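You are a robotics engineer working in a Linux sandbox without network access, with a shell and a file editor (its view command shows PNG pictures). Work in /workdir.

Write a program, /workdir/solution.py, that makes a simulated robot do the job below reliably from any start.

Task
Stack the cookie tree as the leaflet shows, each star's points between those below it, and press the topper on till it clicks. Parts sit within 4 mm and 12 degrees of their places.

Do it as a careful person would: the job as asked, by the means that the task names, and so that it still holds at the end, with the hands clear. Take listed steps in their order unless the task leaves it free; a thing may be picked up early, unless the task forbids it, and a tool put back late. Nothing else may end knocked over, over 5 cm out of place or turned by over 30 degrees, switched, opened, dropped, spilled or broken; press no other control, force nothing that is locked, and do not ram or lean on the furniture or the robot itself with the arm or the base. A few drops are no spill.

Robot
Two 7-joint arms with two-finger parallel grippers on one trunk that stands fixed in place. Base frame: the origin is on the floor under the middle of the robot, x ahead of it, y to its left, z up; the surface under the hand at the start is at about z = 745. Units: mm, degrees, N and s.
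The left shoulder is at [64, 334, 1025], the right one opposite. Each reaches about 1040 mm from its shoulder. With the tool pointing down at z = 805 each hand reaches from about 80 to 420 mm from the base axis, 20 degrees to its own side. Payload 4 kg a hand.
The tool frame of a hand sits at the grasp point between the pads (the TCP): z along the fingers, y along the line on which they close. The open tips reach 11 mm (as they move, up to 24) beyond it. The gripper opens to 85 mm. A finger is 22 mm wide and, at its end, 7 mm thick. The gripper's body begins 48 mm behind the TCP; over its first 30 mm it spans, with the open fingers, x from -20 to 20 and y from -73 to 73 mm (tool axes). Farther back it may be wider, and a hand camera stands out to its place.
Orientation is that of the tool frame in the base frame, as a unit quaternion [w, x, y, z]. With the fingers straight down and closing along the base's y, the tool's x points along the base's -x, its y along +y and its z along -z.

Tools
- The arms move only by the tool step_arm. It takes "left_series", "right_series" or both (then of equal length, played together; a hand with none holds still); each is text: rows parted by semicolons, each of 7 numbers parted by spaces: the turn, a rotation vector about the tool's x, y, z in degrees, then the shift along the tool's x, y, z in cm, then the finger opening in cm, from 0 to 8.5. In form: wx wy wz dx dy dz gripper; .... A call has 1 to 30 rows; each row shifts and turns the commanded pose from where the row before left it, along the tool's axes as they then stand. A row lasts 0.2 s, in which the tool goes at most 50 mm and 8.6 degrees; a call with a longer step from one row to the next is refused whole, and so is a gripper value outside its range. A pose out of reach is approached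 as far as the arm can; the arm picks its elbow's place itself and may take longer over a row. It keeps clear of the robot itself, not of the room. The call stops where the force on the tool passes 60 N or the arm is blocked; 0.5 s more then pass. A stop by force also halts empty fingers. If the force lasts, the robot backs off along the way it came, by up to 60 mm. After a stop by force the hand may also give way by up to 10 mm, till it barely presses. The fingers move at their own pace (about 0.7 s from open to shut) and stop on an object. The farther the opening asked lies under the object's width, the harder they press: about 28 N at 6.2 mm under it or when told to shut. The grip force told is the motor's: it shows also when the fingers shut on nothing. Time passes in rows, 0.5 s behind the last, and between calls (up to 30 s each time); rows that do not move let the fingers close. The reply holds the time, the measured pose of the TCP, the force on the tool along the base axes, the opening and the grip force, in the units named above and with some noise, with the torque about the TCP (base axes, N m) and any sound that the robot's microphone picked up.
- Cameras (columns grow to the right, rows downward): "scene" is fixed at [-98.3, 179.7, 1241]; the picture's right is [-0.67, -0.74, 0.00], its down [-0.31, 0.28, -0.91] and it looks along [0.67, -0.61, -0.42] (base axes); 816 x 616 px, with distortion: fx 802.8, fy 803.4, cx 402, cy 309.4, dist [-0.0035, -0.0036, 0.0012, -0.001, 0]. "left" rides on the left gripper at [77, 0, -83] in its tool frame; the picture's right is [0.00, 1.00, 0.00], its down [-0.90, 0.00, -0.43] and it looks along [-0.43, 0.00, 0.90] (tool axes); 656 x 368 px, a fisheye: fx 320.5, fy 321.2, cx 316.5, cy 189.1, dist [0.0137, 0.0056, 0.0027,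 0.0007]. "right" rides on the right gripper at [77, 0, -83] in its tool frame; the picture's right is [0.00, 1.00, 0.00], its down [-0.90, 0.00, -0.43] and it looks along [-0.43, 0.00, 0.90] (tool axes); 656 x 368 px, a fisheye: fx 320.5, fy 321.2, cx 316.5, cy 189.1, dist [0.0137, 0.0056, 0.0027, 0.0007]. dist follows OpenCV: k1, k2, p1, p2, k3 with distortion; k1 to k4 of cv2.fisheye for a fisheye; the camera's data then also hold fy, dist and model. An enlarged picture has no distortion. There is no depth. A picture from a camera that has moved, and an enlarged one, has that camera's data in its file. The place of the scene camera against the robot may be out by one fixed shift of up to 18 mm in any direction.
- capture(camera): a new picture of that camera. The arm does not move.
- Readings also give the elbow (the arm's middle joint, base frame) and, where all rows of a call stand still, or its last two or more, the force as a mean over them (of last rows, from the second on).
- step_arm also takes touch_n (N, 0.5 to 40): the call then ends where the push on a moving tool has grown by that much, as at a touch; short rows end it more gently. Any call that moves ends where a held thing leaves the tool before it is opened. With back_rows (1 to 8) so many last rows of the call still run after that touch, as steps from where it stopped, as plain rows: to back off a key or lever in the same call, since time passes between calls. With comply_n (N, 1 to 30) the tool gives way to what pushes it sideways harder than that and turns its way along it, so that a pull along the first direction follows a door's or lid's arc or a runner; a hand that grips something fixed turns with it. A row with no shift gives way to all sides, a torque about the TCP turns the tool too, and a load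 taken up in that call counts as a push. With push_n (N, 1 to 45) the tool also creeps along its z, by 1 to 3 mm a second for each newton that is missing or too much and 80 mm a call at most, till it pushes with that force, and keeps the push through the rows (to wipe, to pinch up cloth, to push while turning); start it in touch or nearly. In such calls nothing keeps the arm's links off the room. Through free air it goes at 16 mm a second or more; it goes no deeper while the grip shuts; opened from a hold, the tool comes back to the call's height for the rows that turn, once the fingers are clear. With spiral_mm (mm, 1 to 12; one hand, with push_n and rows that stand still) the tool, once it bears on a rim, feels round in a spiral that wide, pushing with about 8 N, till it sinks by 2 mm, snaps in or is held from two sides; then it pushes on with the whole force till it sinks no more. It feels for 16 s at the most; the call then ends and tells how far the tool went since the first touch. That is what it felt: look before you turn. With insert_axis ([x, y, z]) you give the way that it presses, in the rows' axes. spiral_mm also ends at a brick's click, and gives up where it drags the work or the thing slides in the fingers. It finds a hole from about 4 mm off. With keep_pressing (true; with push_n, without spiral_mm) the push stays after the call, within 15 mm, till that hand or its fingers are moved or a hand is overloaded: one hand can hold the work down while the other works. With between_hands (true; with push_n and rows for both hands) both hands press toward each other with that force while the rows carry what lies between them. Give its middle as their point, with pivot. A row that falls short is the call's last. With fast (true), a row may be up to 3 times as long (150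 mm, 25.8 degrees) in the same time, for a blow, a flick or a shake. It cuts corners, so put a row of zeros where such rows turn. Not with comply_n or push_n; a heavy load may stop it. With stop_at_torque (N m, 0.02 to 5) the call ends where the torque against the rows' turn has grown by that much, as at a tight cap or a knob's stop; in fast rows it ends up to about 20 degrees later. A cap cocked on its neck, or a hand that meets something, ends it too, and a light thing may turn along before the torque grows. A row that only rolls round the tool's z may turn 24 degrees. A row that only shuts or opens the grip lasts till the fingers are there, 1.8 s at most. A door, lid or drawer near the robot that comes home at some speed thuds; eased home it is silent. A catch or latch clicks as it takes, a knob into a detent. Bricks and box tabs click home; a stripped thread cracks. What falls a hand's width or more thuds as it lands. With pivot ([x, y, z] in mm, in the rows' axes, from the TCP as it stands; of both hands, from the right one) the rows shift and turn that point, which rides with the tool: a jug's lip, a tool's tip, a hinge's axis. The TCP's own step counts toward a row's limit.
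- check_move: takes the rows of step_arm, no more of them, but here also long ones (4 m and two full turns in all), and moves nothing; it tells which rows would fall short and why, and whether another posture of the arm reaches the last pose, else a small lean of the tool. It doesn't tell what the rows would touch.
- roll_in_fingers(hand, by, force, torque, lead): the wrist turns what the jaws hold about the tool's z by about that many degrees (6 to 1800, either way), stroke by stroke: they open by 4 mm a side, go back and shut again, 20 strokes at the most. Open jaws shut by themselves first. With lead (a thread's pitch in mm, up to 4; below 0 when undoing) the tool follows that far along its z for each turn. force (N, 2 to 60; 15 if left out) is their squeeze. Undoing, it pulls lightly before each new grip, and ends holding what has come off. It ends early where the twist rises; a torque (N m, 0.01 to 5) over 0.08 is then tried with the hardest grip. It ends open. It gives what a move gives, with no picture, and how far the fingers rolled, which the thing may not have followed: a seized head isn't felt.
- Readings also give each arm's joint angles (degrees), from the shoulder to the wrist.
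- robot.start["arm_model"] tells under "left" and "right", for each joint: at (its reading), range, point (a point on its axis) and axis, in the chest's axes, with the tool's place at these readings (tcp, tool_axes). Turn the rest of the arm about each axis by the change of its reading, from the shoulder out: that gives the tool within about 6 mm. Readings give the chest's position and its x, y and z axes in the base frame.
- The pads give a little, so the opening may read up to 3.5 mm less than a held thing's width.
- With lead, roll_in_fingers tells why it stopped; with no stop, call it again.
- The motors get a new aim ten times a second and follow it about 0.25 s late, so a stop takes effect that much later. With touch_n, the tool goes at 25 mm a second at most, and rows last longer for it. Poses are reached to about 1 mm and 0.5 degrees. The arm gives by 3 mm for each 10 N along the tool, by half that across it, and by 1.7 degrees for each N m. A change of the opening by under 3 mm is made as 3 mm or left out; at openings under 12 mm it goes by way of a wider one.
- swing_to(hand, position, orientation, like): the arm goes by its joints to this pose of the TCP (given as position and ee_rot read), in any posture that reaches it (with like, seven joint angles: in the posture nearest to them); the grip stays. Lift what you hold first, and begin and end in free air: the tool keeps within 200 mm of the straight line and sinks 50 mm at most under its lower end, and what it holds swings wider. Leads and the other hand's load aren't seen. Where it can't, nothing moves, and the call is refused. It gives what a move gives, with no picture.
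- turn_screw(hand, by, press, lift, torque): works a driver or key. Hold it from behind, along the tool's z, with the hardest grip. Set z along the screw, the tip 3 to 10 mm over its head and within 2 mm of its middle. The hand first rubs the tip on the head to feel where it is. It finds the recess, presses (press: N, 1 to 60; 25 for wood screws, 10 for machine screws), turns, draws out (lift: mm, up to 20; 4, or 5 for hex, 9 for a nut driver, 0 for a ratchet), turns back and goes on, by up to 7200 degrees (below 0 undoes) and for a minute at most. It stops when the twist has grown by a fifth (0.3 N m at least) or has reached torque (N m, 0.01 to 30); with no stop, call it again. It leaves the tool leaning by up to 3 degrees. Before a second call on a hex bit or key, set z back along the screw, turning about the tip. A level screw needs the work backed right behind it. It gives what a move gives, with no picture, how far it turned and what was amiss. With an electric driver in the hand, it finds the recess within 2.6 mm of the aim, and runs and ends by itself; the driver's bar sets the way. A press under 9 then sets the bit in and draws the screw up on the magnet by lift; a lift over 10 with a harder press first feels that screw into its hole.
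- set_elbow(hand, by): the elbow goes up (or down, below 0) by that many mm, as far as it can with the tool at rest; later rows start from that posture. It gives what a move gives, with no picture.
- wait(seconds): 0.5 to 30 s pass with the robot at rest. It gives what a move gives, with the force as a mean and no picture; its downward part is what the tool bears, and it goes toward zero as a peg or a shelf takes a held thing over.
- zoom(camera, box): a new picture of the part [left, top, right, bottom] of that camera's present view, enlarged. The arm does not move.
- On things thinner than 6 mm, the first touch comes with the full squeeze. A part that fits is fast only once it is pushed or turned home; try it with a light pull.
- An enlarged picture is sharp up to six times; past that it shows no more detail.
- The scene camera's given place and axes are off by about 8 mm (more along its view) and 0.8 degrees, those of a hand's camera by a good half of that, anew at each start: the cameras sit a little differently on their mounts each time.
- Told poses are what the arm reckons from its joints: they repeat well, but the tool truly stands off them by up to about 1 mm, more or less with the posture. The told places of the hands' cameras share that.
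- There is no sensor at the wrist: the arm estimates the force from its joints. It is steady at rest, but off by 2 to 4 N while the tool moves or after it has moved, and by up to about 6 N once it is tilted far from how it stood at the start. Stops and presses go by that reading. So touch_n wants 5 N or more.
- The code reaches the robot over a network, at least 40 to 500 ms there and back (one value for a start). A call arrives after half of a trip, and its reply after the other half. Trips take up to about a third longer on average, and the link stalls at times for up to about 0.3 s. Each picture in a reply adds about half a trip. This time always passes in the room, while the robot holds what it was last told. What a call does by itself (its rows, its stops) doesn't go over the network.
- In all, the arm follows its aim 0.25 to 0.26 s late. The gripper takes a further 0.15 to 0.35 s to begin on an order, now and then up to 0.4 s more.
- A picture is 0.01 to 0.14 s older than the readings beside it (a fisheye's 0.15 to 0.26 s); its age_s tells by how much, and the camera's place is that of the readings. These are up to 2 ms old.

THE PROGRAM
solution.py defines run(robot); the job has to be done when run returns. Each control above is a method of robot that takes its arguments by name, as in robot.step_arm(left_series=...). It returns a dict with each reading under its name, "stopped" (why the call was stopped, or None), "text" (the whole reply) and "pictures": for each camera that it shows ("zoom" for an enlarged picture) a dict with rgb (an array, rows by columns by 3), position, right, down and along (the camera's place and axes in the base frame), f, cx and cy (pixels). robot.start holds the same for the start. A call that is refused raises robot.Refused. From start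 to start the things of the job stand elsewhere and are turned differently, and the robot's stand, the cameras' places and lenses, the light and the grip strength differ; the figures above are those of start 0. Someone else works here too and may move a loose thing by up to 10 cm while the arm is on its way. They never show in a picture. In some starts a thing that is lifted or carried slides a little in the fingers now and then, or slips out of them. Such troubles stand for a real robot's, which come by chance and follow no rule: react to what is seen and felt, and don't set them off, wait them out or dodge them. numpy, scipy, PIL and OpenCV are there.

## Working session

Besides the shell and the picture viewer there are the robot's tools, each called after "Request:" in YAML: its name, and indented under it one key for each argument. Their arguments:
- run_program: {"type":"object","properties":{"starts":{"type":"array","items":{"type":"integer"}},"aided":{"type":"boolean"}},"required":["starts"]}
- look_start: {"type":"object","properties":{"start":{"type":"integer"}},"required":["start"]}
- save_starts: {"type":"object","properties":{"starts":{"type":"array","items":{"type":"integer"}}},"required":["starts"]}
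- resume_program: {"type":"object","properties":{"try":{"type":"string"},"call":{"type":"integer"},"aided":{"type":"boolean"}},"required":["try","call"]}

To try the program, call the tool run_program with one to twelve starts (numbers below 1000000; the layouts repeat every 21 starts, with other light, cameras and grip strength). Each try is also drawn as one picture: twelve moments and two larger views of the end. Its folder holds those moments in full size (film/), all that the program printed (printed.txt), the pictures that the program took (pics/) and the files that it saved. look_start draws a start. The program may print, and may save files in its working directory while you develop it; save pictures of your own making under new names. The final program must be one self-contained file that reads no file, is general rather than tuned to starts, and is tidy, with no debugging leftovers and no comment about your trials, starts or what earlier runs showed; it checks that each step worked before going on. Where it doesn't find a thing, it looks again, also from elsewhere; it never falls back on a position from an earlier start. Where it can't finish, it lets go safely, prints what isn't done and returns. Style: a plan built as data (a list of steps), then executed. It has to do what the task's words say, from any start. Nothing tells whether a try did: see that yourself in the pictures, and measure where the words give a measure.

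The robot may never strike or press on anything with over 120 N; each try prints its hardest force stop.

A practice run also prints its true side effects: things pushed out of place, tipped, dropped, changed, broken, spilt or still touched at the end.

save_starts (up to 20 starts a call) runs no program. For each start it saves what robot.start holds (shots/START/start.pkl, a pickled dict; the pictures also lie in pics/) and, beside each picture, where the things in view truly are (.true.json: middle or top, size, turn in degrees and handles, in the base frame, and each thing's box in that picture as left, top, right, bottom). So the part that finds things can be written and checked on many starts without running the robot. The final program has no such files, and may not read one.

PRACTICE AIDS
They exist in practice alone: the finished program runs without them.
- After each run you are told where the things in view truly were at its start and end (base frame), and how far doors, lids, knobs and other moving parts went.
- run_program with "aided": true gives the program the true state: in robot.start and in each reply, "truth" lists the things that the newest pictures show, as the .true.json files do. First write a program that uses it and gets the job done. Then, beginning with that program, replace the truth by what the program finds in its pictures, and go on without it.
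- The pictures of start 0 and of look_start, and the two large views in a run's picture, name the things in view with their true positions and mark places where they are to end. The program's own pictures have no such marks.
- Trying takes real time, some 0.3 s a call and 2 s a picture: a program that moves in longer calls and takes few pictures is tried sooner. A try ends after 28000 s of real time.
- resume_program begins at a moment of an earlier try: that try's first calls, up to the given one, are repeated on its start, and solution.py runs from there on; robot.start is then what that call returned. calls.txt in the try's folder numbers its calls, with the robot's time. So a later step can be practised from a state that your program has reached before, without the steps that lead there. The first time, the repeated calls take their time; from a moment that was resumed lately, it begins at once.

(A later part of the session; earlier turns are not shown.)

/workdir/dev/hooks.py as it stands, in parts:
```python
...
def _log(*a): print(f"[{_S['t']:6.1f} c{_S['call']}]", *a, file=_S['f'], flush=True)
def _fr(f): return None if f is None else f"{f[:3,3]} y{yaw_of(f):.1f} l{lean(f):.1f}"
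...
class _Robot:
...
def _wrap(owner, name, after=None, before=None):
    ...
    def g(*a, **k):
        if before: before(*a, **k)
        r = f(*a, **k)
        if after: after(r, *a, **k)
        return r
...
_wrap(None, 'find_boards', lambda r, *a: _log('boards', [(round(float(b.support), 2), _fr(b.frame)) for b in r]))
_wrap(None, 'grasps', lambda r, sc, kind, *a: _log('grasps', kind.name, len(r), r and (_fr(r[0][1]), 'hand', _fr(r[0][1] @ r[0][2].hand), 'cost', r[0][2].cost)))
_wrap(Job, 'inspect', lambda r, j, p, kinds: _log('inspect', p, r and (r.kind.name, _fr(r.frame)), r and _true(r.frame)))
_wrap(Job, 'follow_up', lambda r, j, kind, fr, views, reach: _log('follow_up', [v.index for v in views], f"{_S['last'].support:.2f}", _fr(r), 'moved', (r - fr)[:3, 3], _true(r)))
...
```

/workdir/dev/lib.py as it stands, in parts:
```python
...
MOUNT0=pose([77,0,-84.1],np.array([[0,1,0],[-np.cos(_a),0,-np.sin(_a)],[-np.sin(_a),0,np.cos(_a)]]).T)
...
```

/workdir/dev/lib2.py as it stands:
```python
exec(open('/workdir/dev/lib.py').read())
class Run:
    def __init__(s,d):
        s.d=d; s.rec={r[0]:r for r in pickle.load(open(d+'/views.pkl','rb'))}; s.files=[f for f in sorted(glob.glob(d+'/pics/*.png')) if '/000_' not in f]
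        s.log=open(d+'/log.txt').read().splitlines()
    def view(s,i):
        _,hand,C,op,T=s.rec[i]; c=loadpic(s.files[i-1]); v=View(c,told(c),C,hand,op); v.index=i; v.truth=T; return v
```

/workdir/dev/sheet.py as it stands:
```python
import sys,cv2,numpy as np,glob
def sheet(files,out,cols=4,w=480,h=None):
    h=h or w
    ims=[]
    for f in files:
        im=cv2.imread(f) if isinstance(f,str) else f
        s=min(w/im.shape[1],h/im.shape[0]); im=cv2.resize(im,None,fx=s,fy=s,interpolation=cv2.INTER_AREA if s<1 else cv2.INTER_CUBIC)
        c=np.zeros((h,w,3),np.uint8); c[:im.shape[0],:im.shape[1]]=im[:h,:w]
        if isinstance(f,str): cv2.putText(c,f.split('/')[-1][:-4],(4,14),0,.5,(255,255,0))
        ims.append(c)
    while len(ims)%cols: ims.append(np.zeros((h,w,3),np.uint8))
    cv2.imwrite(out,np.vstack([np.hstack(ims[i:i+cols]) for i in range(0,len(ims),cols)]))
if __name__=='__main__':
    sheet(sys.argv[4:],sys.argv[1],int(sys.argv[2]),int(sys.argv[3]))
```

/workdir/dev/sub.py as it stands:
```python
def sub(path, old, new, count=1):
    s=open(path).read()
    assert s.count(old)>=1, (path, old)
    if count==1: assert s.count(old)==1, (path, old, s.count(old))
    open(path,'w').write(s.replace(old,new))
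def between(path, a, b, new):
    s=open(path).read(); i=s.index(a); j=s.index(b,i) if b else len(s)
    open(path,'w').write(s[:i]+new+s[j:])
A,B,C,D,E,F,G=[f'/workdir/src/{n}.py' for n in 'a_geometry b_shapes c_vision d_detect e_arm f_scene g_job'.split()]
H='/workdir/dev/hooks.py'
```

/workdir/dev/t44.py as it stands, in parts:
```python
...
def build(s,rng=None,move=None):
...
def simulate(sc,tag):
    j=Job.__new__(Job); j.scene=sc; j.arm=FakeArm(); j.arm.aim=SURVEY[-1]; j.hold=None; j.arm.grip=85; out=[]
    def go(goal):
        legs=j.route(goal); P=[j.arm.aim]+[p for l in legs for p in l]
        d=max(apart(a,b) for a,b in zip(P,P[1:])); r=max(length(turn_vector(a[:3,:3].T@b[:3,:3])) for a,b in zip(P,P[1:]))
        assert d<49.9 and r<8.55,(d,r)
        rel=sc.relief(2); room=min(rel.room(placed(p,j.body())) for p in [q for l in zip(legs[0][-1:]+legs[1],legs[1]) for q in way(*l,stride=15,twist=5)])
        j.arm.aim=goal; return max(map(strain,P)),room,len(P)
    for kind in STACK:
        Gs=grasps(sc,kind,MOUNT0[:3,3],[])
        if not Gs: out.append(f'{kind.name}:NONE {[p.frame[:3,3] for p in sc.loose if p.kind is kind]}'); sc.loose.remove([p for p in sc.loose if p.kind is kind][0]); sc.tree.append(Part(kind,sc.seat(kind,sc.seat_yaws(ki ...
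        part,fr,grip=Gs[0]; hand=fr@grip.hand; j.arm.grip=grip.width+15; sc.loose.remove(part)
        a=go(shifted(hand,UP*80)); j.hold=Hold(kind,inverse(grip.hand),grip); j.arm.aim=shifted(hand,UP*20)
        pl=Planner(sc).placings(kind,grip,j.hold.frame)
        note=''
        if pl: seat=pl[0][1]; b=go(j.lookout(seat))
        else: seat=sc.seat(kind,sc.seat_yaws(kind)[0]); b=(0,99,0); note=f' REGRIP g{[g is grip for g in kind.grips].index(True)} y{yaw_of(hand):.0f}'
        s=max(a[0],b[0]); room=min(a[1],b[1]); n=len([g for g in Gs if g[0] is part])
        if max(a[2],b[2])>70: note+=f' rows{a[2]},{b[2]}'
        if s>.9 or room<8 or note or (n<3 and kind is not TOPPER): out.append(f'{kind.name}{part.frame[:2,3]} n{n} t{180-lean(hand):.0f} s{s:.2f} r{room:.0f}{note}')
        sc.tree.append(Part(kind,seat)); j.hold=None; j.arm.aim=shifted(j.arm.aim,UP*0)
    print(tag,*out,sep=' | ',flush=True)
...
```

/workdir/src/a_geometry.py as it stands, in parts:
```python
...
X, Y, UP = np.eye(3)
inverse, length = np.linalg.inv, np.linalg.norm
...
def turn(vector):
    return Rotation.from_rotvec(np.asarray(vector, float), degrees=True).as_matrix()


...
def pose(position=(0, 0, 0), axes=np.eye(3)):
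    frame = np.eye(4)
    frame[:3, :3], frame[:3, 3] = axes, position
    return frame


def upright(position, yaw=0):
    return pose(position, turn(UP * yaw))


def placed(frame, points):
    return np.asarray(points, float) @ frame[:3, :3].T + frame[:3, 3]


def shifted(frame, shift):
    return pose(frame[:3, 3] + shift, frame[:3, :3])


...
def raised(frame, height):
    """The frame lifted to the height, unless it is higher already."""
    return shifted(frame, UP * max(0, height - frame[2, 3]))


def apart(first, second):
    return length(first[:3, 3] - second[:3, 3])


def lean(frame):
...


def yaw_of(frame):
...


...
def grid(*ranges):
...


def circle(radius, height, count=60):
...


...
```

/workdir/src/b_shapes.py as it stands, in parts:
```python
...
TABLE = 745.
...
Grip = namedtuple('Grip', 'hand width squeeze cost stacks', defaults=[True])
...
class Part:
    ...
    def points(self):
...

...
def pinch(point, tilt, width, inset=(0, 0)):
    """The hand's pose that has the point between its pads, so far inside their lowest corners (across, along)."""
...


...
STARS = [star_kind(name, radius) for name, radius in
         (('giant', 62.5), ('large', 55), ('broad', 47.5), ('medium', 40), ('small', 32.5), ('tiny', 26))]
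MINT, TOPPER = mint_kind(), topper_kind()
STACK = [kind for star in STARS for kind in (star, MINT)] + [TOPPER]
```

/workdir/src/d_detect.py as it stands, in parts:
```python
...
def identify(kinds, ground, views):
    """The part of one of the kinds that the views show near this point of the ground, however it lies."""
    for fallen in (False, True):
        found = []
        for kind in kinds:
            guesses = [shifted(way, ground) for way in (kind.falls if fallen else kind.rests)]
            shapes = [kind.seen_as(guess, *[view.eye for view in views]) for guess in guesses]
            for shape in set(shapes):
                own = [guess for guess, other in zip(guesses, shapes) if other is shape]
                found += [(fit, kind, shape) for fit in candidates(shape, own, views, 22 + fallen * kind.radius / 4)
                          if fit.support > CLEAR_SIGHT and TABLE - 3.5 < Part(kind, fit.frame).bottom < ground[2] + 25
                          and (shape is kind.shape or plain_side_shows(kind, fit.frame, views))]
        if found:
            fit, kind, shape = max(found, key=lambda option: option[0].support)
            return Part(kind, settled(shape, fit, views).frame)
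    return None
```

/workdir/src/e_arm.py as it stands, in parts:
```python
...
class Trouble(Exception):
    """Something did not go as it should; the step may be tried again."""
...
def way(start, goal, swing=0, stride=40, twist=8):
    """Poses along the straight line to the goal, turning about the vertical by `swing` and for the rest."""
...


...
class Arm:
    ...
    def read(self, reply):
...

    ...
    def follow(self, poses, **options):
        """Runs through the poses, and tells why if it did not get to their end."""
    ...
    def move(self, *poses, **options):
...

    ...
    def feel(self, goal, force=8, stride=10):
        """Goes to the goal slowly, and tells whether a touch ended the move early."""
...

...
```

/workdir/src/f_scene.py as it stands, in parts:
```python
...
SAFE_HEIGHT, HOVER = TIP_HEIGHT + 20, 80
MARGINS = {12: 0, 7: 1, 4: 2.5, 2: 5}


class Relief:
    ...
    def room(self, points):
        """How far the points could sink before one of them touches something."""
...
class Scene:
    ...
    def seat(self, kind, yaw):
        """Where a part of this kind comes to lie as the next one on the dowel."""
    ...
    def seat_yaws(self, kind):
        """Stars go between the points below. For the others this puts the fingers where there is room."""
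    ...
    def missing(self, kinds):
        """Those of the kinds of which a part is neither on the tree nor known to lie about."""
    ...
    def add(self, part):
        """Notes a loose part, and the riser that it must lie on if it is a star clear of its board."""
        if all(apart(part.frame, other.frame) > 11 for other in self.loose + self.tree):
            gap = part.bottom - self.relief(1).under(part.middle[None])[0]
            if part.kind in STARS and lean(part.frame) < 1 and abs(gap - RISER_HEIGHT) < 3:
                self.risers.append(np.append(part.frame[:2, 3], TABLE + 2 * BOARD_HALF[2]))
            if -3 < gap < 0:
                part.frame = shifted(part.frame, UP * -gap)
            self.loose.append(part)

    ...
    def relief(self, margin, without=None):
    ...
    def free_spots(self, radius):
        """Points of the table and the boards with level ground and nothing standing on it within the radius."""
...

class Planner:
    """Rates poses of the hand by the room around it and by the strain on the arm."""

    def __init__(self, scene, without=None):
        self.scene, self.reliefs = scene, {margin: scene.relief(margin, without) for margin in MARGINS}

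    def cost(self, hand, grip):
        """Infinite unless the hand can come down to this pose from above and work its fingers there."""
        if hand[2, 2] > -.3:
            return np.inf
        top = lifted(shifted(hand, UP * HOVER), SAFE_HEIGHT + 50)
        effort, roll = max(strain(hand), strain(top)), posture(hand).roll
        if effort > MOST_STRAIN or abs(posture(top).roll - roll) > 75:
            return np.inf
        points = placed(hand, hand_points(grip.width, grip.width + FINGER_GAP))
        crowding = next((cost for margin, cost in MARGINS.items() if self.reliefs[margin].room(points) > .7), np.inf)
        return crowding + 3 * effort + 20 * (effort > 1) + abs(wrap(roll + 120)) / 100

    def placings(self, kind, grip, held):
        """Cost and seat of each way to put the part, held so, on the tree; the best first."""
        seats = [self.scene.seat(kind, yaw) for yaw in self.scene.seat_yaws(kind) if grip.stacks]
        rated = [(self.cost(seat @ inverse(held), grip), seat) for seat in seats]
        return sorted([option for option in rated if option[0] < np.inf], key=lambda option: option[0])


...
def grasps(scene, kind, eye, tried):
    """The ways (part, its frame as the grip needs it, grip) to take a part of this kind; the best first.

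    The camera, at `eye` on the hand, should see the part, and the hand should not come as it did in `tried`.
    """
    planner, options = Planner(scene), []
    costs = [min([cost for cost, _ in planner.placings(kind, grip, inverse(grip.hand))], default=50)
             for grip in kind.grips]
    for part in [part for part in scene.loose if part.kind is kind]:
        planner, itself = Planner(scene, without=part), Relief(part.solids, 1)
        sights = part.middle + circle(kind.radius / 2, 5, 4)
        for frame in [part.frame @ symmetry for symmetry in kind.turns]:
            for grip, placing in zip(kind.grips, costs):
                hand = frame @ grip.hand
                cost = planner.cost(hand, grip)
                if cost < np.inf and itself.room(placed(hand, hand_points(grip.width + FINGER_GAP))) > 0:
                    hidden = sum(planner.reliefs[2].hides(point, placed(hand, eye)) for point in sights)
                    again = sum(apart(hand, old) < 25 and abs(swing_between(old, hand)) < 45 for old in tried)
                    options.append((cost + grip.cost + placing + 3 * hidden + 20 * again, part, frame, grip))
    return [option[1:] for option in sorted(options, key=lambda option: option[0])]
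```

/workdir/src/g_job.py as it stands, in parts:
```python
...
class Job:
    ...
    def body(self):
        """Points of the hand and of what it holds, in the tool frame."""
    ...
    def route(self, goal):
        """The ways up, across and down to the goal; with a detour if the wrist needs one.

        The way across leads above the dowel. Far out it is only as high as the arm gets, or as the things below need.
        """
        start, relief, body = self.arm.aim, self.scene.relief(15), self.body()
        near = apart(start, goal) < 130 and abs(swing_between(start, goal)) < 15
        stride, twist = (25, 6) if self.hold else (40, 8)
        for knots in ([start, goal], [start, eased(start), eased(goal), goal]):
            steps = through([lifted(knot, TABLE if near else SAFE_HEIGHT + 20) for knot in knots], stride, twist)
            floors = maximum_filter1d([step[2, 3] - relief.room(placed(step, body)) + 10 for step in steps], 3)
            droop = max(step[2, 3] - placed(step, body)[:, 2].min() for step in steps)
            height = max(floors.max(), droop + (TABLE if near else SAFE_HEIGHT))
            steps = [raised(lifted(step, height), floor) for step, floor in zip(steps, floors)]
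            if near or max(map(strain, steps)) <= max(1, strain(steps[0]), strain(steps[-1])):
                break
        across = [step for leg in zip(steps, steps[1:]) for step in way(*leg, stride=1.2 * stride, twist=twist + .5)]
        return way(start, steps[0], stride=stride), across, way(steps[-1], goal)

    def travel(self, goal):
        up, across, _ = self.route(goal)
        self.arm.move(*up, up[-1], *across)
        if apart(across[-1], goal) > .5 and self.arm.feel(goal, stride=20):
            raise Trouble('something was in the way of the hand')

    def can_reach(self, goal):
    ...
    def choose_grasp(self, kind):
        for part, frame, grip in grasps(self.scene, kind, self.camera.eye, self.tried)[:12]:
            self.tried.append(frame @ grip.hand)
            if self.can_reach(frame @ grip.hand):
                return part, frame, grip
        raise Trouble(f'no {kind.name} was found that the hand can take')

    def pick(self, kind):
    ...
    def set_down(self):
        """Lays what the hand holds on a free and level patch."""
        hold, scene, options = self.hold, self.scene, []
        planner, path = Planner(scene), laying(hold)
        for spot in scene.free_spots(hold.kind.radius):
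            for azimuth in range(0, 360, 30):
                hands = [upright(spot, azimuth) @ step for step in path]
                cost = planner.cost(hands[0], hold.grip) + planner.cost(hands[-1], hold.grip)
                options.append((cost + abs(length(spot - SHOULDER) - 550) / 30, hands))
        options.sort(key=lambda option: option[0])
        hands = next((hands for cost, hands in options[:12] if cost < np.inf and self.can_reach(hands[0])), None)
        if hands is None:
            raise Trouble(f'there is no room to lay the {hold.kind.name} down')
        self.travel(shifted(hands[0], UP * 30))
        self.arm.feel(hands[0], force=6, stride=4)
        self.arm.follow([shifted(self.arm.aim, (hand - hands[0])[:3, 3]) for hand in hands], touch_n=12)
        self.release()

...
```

```bash
cd /workdir; cat dev/lib.py; cat > dev/t50.py <<'E'
exec(open('/workdir/dev/lib2.py').read())
import re
out=[]
for f in sorted(glob.glob('/workdir/runs/02[0-9]_*/log.txt')):
    e=[]
    for l in open(f):
        m=re.search(r"inspect .*\('(mint|\w+ star|topper)', '\[ *([-\d.]+) +([-\d.]+) +([-\d.]+) *\] y\S+ l([\d.]+)'\) \| .*\[([-\d.]+), ([-\d.]+), ([-\d.]+)\]",l)
        if m:
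            k=m.group(1); z=float(m.group(4))-float(m.group(8))+{'mint':0,'topper':26}.get(k,5.4)
            if float(m.group(5))<5: e.append(round(z,1))
    print(f.split('/')[-2],e)
E
python3 dev/t50.py; grep -E "locate Mint|inspect|calibration|dowel" runs/025_start46/log.txt | head -30 | cut -c1-200
```

```text
import sys,json,pickle,glob,os,time
sys.path.insert(0,'/workdir/dev')
for _f in sorted(glob.glob('/workdir/src/*.py')): exec(compile(open(_f).read(),_f,'exec'))
from sheet import sheet
np.set_printoptions(precision=2,suppress=True,linewidth=200)
_a=np.arcsin(.43)
MOUNT0=pose([77,0,-84.1],np.array([[0,1,0],[-np.cos(_a),0,-np.sin(_a)],[-np.sin(_a),0,np.cos(_a)]]).T)
def loadpic(f):
    c=json.load(open(f[:-4]+'.json')); c['rgb']=cv2.imread(f)[...,::-1].copy(); return c
def told(c):
    u,_,v=np.linalg.svd(np.column_stack([c['right'],c['down'],c['along']])); return pose(c['position'],u@v)
def load(f,mount=MOUNT0,opening=85,correction=None):
    c=loadpic(f); hand=told(c)@inverse(MOUNT0)
    v=View(c,told(c),inverse(MOUNT0)@mount if correction is None else correction,hand,opening); v.file=f; return v
def records(run):
    rec=pickle.load(open(run+'/rec.pkl','rb')); fs=[f for f in sorted(glob.glob(run+'/pics/*.png')) if '/000_' not in f]
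    return [(t,r,f) for (t,r),f in zip(rec,fs)]
def draw(view,items,k=1):
    im=cv2.resize(view.colour[...,::-1].astype(np.uint8),None,fx=k,fy=k,interpolation=cv2.INTER_CUBIC)
    for it in items:
        shape,frame=it[:2]; col=it[2] if len(it)>2 else (255,255,0)
        if frame is None: continue
        _,px,n=visible_outline(shape,frame,view)
        for p in px: cv2.circle(im,tuple(np.round(((p+.5)*k-.5)*16).astype(int)),14,col,-1,cv2.LINE_AA,4)
    return im
020_start0 []
020_start6 []
021_start0 [6.9, 5.1, 3.5, 4.1, 5.6, 3.6, 4.6, 7.0, 7.0, 6.7, 6.9, 6.5, 6.8]
022_start77 [0.8, 1.1, 0.9, 0.9, 1.1, 1.6, -2.0, -0.2, -1.2, -0.8, -1.3, 1.1, -1.2, -1.7, 1.2, 0.4, -2.9, -1.1, -1.7, 33.9]
023_start43 [0.4, 0.7, 0.9, 0.0, 0.7, 1.3, -2.6, -2.4, -0.2, -1.5, -0.7, -0.2, 0.5, 1.2]
023_start47 [0.1, 0.1, 0.5, -0.1, 0.5, 0.6, -2.7, -1.0, 0.5, -1.3, 0.5, -0.2]
023_start52 [0.3, 0.1, 0.0, -0.6, 0.3, -0.2, -1.2, -1.7, -1.2, -0.1, -0.2, 0.1, -0.1, 0.3, 1.0, 0.1, 0.5]
023_start80 [0.1, -0.5, -0.3, -0.6, -0.5, -0.4, -2.6, -2.3, -1.2, -2.3, -2.2, -0.4, -0.9]
025_start46 [-1.8, -1.6, -1.2, -2.3, -1.9, -0.9, -2.5, -3.4, -2.7, -2.8, -1.9, -1.7, -1.4, -2.3, -0.1, -3.5]
025_start49 [0.9, 1.0, 0.6, 0.9, 0.8, 0.8, 0.1, -1.2, 0.0, -0.8, 0.3, -0.7]
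025_start50 [0.1, 0.1, 0.5, 0.5, 0.8, 1.4, -2.6, -1.0, 0.1, 0.5, 0.3, -1.5, 0.3, 0.9, -1.7]
025_start60 [-0.2, -0.5, -0.3, -0.9, 0.2, 0.0, -3.1, -2.4, -1.3, -0.8, 0.5, -0.6, -1.2, -0.7, -0.2, -0.7, 0.0]
025_start61 [-0.5, -0.4, -0.3, -0.7, -0.8, 0.0, -4.7, 0.0, -2.9, 0.4, -2.4, -1.7]
025_start73 [-0.1, 0.3, -0.2, -0.5, 0.3, 0.5, -2.1, -1.7, 0.2, -1.9, 1.1, -0.9, -1.5]
[  54.3 c28] calibration (array([  4.7,   5.1, -12.8]), array([ 0.5, -0.1,  0.5]))
[  61.9 c32] dowel [ 561.5 -494.8  917.5] was [ 564.5 -497.8  919.1] hand [ 564.3 -491.3  996.9] y-132.9 l180.0 | marble co [562.0, -495.0, 832.0] y-98.0 t0
[  68.1 c37] inspect [ 566.5 -241.5  755. ] ('giant star', '[ 571.4 -238.9  758.8] y29.4 l0.0') | giant sta [572.0, -240.0, 766.0] y-90.0 t0
[  79.2 c42] inspect [ 557.3 -766.8  754.9] ('large star', '[ 560.5 -763.4  759. ] y43.1 l0.0') | large sta [561.0, -764.0, 766.0] y-76.0 t0
[  87.6 c47] inspect [ 689.9 -294.   755. ] ('broad star', '[ 694.2 -294.   759.4] y55.4 l0.0') | broad sta [694.0, -295.0, 766.0] y-64.0 t0
[  94.8 c52] inspect [ 681.3 -708.9  754.9] ('medium star', '[ 681.7 -708.5  758.3] y9.1 l0.0') | medium st [682.0, -707.0, 766.0] y-50.0 t0
[ 102.6 c57] inspect [ 684.7 -180.6  755. ] ('small star', '[ 686.9 -179.6  758.7] y21.4 l0.0') | small sta [687.0, -180.0, 766.0] y-38.0 t0
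[ 111.4 c62] inspect [ 674.5 -823.1  754.9] ('tiny star', '[ 677.  -822.1  759.7] y35.1 l0.0') | tiny star [677.0, -822.0, 766.0] y-24.0 t0
[ 115.7 c66] inspect [ 521.9 -876.1  754.9] ('topper', '[ 522.1 -875.4  752.5] y89.9 l0.0') | gold suga [522.0, -874.0, 781.0] y-89.0 t0
[ 125.1 c71]   locate Mint [29, 30] [0.93, 0.81, 0.53, 0.58, 0.61] [ 545.4 -134.7  758.4] y0.3 l2.1
[ 125.1 c71] inspect [ 548. -132.  755.] ('mint', '[ 545.5 -135.1  757.6] y0.4 l0.0') | ring mint [546.0, -135.0, 761.0] y-98.0 t0
[ 134.6 c76]   locate Mint [31, 32] [0.83, 0.62, 0.71, 0.61, 0.58] [ 448.2 -532.3  748.4] y0.9 l1.3
[ 134.6 c76] inspect [ 446. -534.  745.] ('mint', '[ 448.2 -532.4  748.3] y1.1 l0.0') | ring mint [448.0, -532.0, 751.0] y102.0 t0
[ 142.8 c81]   locate Mint [33, 34] [0.82, 0.61, 0.65, 0.67, 0.56] [ 441.7 -133.7  748.4] y1.5 l1.6
[ 142.8 c81] inspect [ 443. -138.  745.] ('mint', '[ 441.7 -133.9  748.2] y1.5 l0.0') | ring mint [442.0, -134.0, 751.0] y125.0 t0
[ 150.4 c86]   locate Mint [35, 36] [0.82, 0.55, 0.65, 0.59, 0.7] [ 449.9 -346.3  747.4] y1.4 l1.4
[ 150.4 c86] inspect [ 449. -348.  745.] None None
[ 158.3 c91]   locate Mint [37, 38] [0.85, 0.63, 0.63, 0.62, 0.73] [ 721.8 -428.7  749.5] y-0.3 l2.1
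[ 158.3 c91] inspect [ 719. -429.  745.] ('mint', '[ 722.  -428.9  749.1] y-0.2 l0.0') | ring mint [723.0, -429.0, 751.0] y126.0 t0
[ 167.6 c96]   locate Mint [39, 40] [0.8, 0.53, 0.52, 0.52, 0.56] [ 792.4 -752.2  749.3] y-0.0 l3.0
[ 167.6 c96] inspect [ 788. -750.  745.] ('mint', '[ 792.4 -752.2  749.3] y-0.0 l3.0') | ring mint [792.0, -751.0, 751.0] y-69.0 t0
[ 175.2 c101]   locate Mint [41, 42] [0.22, 0.44, 0.4, 0.33, 0.35] [ 500.  -886.6  751.4] y-91.2 l65.9
[ 175.2 c101] inspect [ 488.  -888.   754.9] None None
[ 185.1 c106]   locate Mint [43, 44] [0.17, 0.53, 0.54, 0.46, 0.29] [ 783.4 -374.6  775.3] y-2.0 l41.8
[ 185.1 c106] inspect [ 752. -378.  755.] None None
[ 192.3 c111]   locate Mint [45, 46] [0.21, 0.39, 0.33, 0.34, 0.25] [ 508.5 -371.   755.5] y-91.5 l67.9
[ 192.3 c111] inspect [ 500. -378.  755.] None None
[ 229.5 c129] inspect [ 449.8 -283.   745. ] None None
[ 246.9 c134]   locate Mint [55, 56] [0.88, 0.75, 0.68, 0.59, 0.66] [ 450.  -344.2  747.3] y-0.4 l1.2
[ 246.9 c134] inspect [ 449. -348.  745.] None None
```

```bash
cd /workdir; cat > dev/t51.py <<'E'
# Monte Carlo: a part falls somewhere; is there a grasp?
import sys
argv=sys.argv; sys.argv=argv[:1]; exec(open('/workdir/dev/t44.py').read().split("if __name__")[0]); sys.argv=argv
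from scipy.optimize import minimize
def dense(kind):
    P=[]
    for s in kind.body.solids:
        r=np.random.default_rng(0); a,b=s[r.integers(len(s),size=150)],s[r.integers(len(s),size=150)]; w=r.random((150,1)); P+=[s,a*w+b*(1-w)]
    return np.vstack(P)
def drop(sc,kind,axes,xy):
    P=dense(kind); c=P.mean(0); c[:2]=0; rel=sc.relief(0)
    def fr(v):
        R=turn([*v,0])@axes; f=pose(np.append(xy,0)-R@c,R); return shifted(f,UP*-rel.room(placed(f,P)))
    r=minimize(lambda v:placed(fr(v),c)[2],[0,0],method='Nelder-Mead',options=dict(initial_simplex=[[0,0],[5,0],[0,5]],xatol=.3,fatol=.03))
    return fr(r.x)
def case(rng,name):
    while True:
        s=int(rng.integers(21)); sc=build(s)
        if not sc.missing(STACK): break
    levels=[i for i,k in enumerate(STACK) if name in k.name]; level=int(rng.choice(levels)); kind=STACK[level]
    for k in STACK[:level]:
        ps=[p for p in sc.loose if p.kind is k]; sc.loose.remove(ps[rng.integers(len(ps))]); sc.tree.append(Part(k,sc.seat(k,sc.seat_yaws(k)[0])))
    ps=[p for p in sc.loose if p.kind is kind]; p=ps[rng.integers(len(ps))]; sc.loose.remove(p)
    others=[q for q in sc.loose if q.kind is kind]
    while True:
        w=rng.random(); xy=p.frame[:2,3]*w+sc.tip[:2]*(1-w)+rng.normal(size=2)*45
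        if length(xy-sc.tip[:2])<30+kind.radius: continue
        ax=turn(UP*rng.uniform(0,360))
        if kind is TOPPER: ax=ax@turn(X*98)@turn(UP*180*rng.integers(2))
        elif kind in STARS and rng.random()<.3: ax=ax@turn(X*180)
        f=drop(sc,kind,ax,xy); part=Part(kind,f)
        if part.bottom<770 and part.points[:,2].max()<830: break
    sc.loose.append(part); return s,sc,part
if __name__=='__main__':
    name,n=sys.argv[1],int(sys.argv[2]); rng=np.random.default_rng(int(sys.argv[3]) if len(sys.argv)>3 else 0); bad=[]; reg=0
    for i in range(n):
        s,sc,part=case(rng,name); Gs=[g for g in grasps(sc,part.kind,MOUNT0[:3,3],[]) if g[0] is part]
        if not Gs: bad.append((s,sc,part)); print(i,'NONE',s,part.kind.name,part.middle,f'lean {lean(part.frame):.0f} bottom {part.bottom:.0f} fromstand {length((part.middle-sc.tip)[:2]):.0f}',flush=True)
        else: reg+=not Planner(sc).placings(part.kind,Gs[0][2],inverse(Gs[0][2].hand))
    print(name,'none',len(bad),'regrip',reg,'of',n)
E
(timeout 550 python3 dev/t51.py topper 80 > /tmp/a.txt 2>&1 &  timeout 550 python3 dev/t51.py star 80 > /tmp/b.txt 2>&1; wait); cat /tmp/a.txt /tmp/b.txt
```

```text
1 NONE 17 topper [ 459.48 -690.54  756.14] lean 99 bottom 745 fromstand 303
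8 NONE 13 topper [ 536.37 -510.26  764.21] lean 121 bottom 745 fromstand 89
19 NONE 1 topper [ 482.69 -876.12  755.81] lean 89 bottom 745 fromstand 431
20 NONE 10 topper [ 610.94 -513.01  756.13] lean 99 bottom 745 fromstand 111
23 NONE 12 topper [ 506.32 -413.96  781.69] lean 80 bottom 766 fromstand 64
24 NONE 11 topper [ 537.5  -511.34  755.16] lean 90 bottom 745 fromstand 99
44 NONE 2 topper [ 438.32 -835.62  756.14] lean 99 bottom 745 fromstand 438
46 NONE 18 topper [ 674.27 -783.88  756.14] lean 99 bottom 745 fromstand 350
48 NONE 2 topper [ 582.11 -618.81  767.83] lean 103 bottom 755 fromstand 195
65 NONE 10 topper [ 544.31 -504.08  774.89] lean 98 bottom 763 fromstand 77
68 NONE 7 topper [ 604.19 -603.34  756.14] lean 99 bottom 745 fromstand 89
71 NONE 1 topper [ 492.01 -543.18  756.15] lean 99 bottom 745 fromstand 98
76 NONE 2 topper [ 529.38 -398.4   784.43] lean 77 bottom 767 fromstand 64
topper none 13 regrip 67 of 80
47 NONE 9 broad star [ 561.88 -386.45  766.21] lean 156 bottom 745 fromstand 99
52 NONE 14 small star [ 708.12 -424.87  775.64] lean 159 bottom 760 fromstand 76
79 NONE 8 tiny star [ 571.67 -576.13  777.28] lean 138 bottom 758 fromstand 66
star none 3 regrip 20 of 80
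```

```bash
cd /workdir; cp -r src src_v19; cat > /tmp/e.py <<'E'
exec(open('/workdir/dev/sub.py').read())
sub(D,"TABLE - 3.5 < Part(kind, fit.frame).bottom","TABLE - 7 < Part(kind, fit.frame).bottom")
sub(F,"""            if -3 < gap < 0:
                part.frame = shifted(part.frame, UP * -gap)
""","""            sunk = -gap if gap > -3 or gap > -7 and lean(part.frame) < 4 else TABLE - part.bottom
            part.frame = shifted(part.frame, UP * max(sunk, 0))
""")
sub(F,"MARGINS = {12: 0, 7: 1, 4: 2.5, 2: 5}\n","MARGINS = {12: 0, 7: 1, 4: 2.5, 2: 5}\nSHUT = Grip(None, 0, 0, 0)\n")
sub(F,"""    return [option[1:] for option in sorted(options, key=lambda option: option[0])]
""","""    return ranked(options)


def drags(scene, part):
    \"\"\"The ways (pose of the shut hand on the part, shift) to draw it toward open ground; the best first.\"\"\"
    planner, ground, spots = Planner(scene), scene.relief(0), scene.free_spots(part.kind.radius)
    hands = [upright(part.middle + UP * 2, azimuth) @ pinch(np.zeros(3), tilt, 0, (2, 0))
             for azimuth, tilt in grid(range(0, 360, 30), (10, 25, 40))]
    options = []
    for shift in circle(50, 0, 12):
        rooms = [ground.room(part.points + share * shift) for share in np.linspace(0, 1, 6)]
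        if min(rooms) > min(rooms[0], 0) - 1.5:
            rest = length((spots - part.middle - shift)[:, :2], axis=1).min(initial=500) / 5
            options += [(planner.cost(hand, SHUT) + planner.cost(shifted(hand, shift), SHUT) + rest, hand, shift) for hand in hands]
    return ranked(options)
""")
sub(F,"""        rated = [(self.cost(seat @ inverse(held), grip), seat) for seat in seats]
        return sorted([option for option in rated if option[0] < np.inf], key=lambda option: option[0])
""","""        return ranked((self.cost(seat @ inverse(held), grip), seat) for seat in seats)
""")
sub(F,"""class Planner:
""","""def ranked(options):
    \"\"\"Those of the options (cost, ...) that are possible, the cheapest first.\"\"\"
    return sorted((option for option in options if option[0] < np.inf), key=lambda option: option[0])


class Planner:
""")
sub(F,"The ways (part, its frame as the grip needs it, grip) to take a part of this kind; the best first.","The ways (cost, part, its frame as the grip needs it, grip) to take a part of this kind.")
sub(F,"The ways (pose of the shut hand on the part, shift) to draw it toward open ground; the best first.","The ways (cost, pose of the shut hand on the part, shift) to draw it toward open ground.")
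sub(F,"Cost and seat of each way to put the part, held so, on the tree; the best first.","The ways (cost, seat) to put the part, held so, on the tree.")
sub(G,"""        for part, frame, grip in grasps(self.scene, kind, self.camera.eye, self.tried)[:12]:
            self.tried.append(frame @ grip.hand)
            if self.can_reach(frame @ grip.hand):
                return part, frame, grip
        raise Trouble(f'no {kind.name} was found that the hand can take')
""","""        for _, part, frame, grip in grasps(self.scene, kind, self.camera.eye, self.tried)[:12]:
            self.tried.append(frame @ grip.hand)
            if self.can_reach(frame @ grip.hand):
                return part, frame, grip
        if any(self.draw_out(part) for part in list(self.scene.loose) if part.kind is kind):
            raise Trouble(f'the {kind.name} had to be drawn into the open')
        raise Trouble(f'no {kind.name} was found that the hand can take')

    def draw_out(self, part):
        \"\"\"Draws the part toward open ground under the shut fingertips, and tells whether there was a way to.\"\"\"
        self.scene.loose.remove(part)
        for _, hand, shift in drags(self.scene, part)[:12]:
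            if self.can_reach(hand):
                self.arm.grip = 0
                self.travel(raised(hand, hand[2, 3] + np.ptp(part.points[:, 2]) + 10))
                self.arm.feel(shifted(hand, UP * -8), force=5, stride=3)
                self.arm.follow(way(self.arm.aim, shifted(self.arm.aim, shift), stride=5), push_n=6)
                return True
        return False
""")
sub(G,"raised(hand, hand[2, 3] + np.ptp(part.points[:, 2]) + 10)","shifted(hand, UP * (np.ptp(part.points[:, 2]) + 10))")
sub(G,"""        options.sort(key=lambda option: option[0])
        hands = next((hands for cost, hands in options[:12] if cost < np.inf and self.can_reach(hands[0])), None)
""","""        hands = next((hands for _, hands in ranked(options)[:12] if self.can_reach(hands[0])), None)
""")
sub(G,"""        up, across, _ = self.route(goal)
        self.arm.move(*up, up[-1], *across)
        if apart(across[-1], goal) > .5 and self.arm.feel(goal, stride=20):
            raise Trouble('something was in the way of the hand')
""","""        up, across, down = self.route(goal)
        self.arm.move(*up, up[-1], *across)
        if apart(across[-1], goal) > .5:
            self.arm.move(*down, touch_n=8)
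""")
sub(G,"across, way(steps[-1], goal)","across, way(steps[-1], goal, stride=20)")
sub(H,"r and (_fr(r[0][1]), 'hand', _fr(r[0][1] @ r[0][2].hand), 'cost', r[0][2].cost)","r and (_fr(r[0][2]), 'hand', _fr(r[0][2] @ r[0][3].hand), 'grip', [g is r[0][3] for g in kind.grips].index(True), 'cost', round(float(r[0][0]), 1))")
sub(H,"_wrap(Job, 'inspect'","_wrap(None, 'drags', lambda r, sc, part: _log('DRAGS', part.kind.name, len(r), r and (_fr(r[0][1]), r[0][2], r[0][0])))\n_wrap(Job, 'inspect'")
sub('/workdir/dev/t44.py',"part,fr,grip=Gs[0]","_,part,fr,grip=Gs[0]")
sub('/workdir/dev/t44.py',"if g[0] is part","if g[1] is part")
sub('/workdir/dev/t51.py',"if g[0] is part","if g[1] is part")
sub('/workdir/dev/t51.py',"Gs[0][2],inverse(Gs[0][2].hand)","Gs[0][3],inverse(Gs[0][3].hand)")
sub('/workdir/dev/t51.py',"""{length((part.middle-sc.tip)[:2]):.0f}',flush=True)""","""{length((part.middle-sc.tip)[:2]):.0f}',chk(sc,part),flush=True)""")
sub('/workdir/dev/t51.py',"if __name__=='__main__':","""def chk(sc,part):
    out=[]
    for _ in range(3):
        sc.loose.remove(part); D=drags(sc,part)
        if not D: return out+['nodrag']
        ax=turn(UP*yaw_of(part.frame))@turn(X*180*(lean(part.frame)>90)) if part.kind is not TOPPER else part.frame[:3,:3]
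        part=Part(part.kind,drop(sc,part.kind,ax,(part.middle+D[0][2])[:2])); sc.loose.append(part)
        n=len([g for g in grasps(sc,part.kind,MOUNT0[:3,3],[]) if g[1] is part]); out.append((round(180-lean(D[0][1])),D[0][2][:2].round(),n))
        if n: break
    return out
if __name__=='__main__':""")
E
python3 /tmp/e.py; (timeout 550 python3 dev/t51.py topper 80 > /tmp/a.txt 2>&1 &  (timeout 250 python3 dev/t51.py star 80; timeout 300 python3 dev/t51.py mint 25) > /tmp/b.txt 2>&1; wait); cat /tmp/a.txt /tmp/b.txt
```

```text
1 NONE 17 topper [ 459.48 -690.54  756.14] lean 99 bottom 745 fromstand 303 [(10, array([-25., -43.]), 5)]
8 NONE 13 topper [ 536.37 -510.26  764.21] lean 121 bottom 745 fromstand 89 [(25, array([ -0., -50.]), 4)]
19 NONE 1 topper [ 482.69 -876.12  755.81] lean 89 bottom 745 fromstand 431 [(25, array([-50.,   0.]), 4)]
20 NONE 10 topper [ 610.94 -513.01  756.13] lean 99 bottom 745 fromstand 111 [(25, array([43., 25.]), 2)]
23 NONE 12 topper [ 506.32 -413.96  781.69] lean 80 bottom 766 fromstand 64 ['nodrag']
24 NONE 11 topper [ 537.5  -511.34  755.16] lean 90 bottom 745 fromstand 99 [(40, array([-50.,   0.]), 0), (10, array([-43.,  25.]), 1)]
44 NONE 2 topper [ 438.32 -835.62  756.14] lean 99 bottom 745 fromstand 438 [(25, array([-25., -43.]), 3)]
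46 NONE 18 topper [ 674.27 -783.88  756.14] lean 99 bottom 745 fromstand 350 [(40, array([-25., -43.]), 0), (40, array([25., 43.]), 0), (40, array([-50.,   0.]), 0)]
48 NONE 2 topper [ 582.11 -618.81  767.83] lean 103 bottom 755 fromstand 195 [(10, array([-25.,  43.]), 1)]
65 NONE 10 topper [ 544.31 -504.08  774.89] lean 98 bottom 763 fromstand 77 [(25, array([ -0., -50.]), 3)]
68 NONE 7 topper [ 604.19 -603.34  756.14] lean 99 bottom 745 fromstand 89 ['nodrag']
71 NONE 1 topper [ 492.01 -543.18  756.15] lean 99 bottom 745 fromstand 98 [(40, array([-50.,   0.]), 0), (10, array([-43.,  25.]), 2)]
76 NONE 2 topper [ 529.38 -398.4   784.43] lean 77 bottom 767 fromstand 64 ['nodrag']
topper none 13 regrip 67 of 80
47 NONE 9 broad star [ 561.88 -386.45  766.21] lean 156 bottom 745 fromstand 99 [(10, array([50.,  0.]), 0), (10, array([50.,  0.]), 3)]
52 NONE 14 small star [ 708.12 -424.87  775.64] lean 159 bottom 760 fromstand 76 [(10, array([ 0., 50.]), 2)]
79 NONE 8 tiny star [ 571.67 -576.13  777.28] lean 138 bottom 758 fromstand 66 [(40, array([-43., -25.]), 3)]
star none 3 regrip 20 of 80
mint none 0 regrip 0 of 25
```

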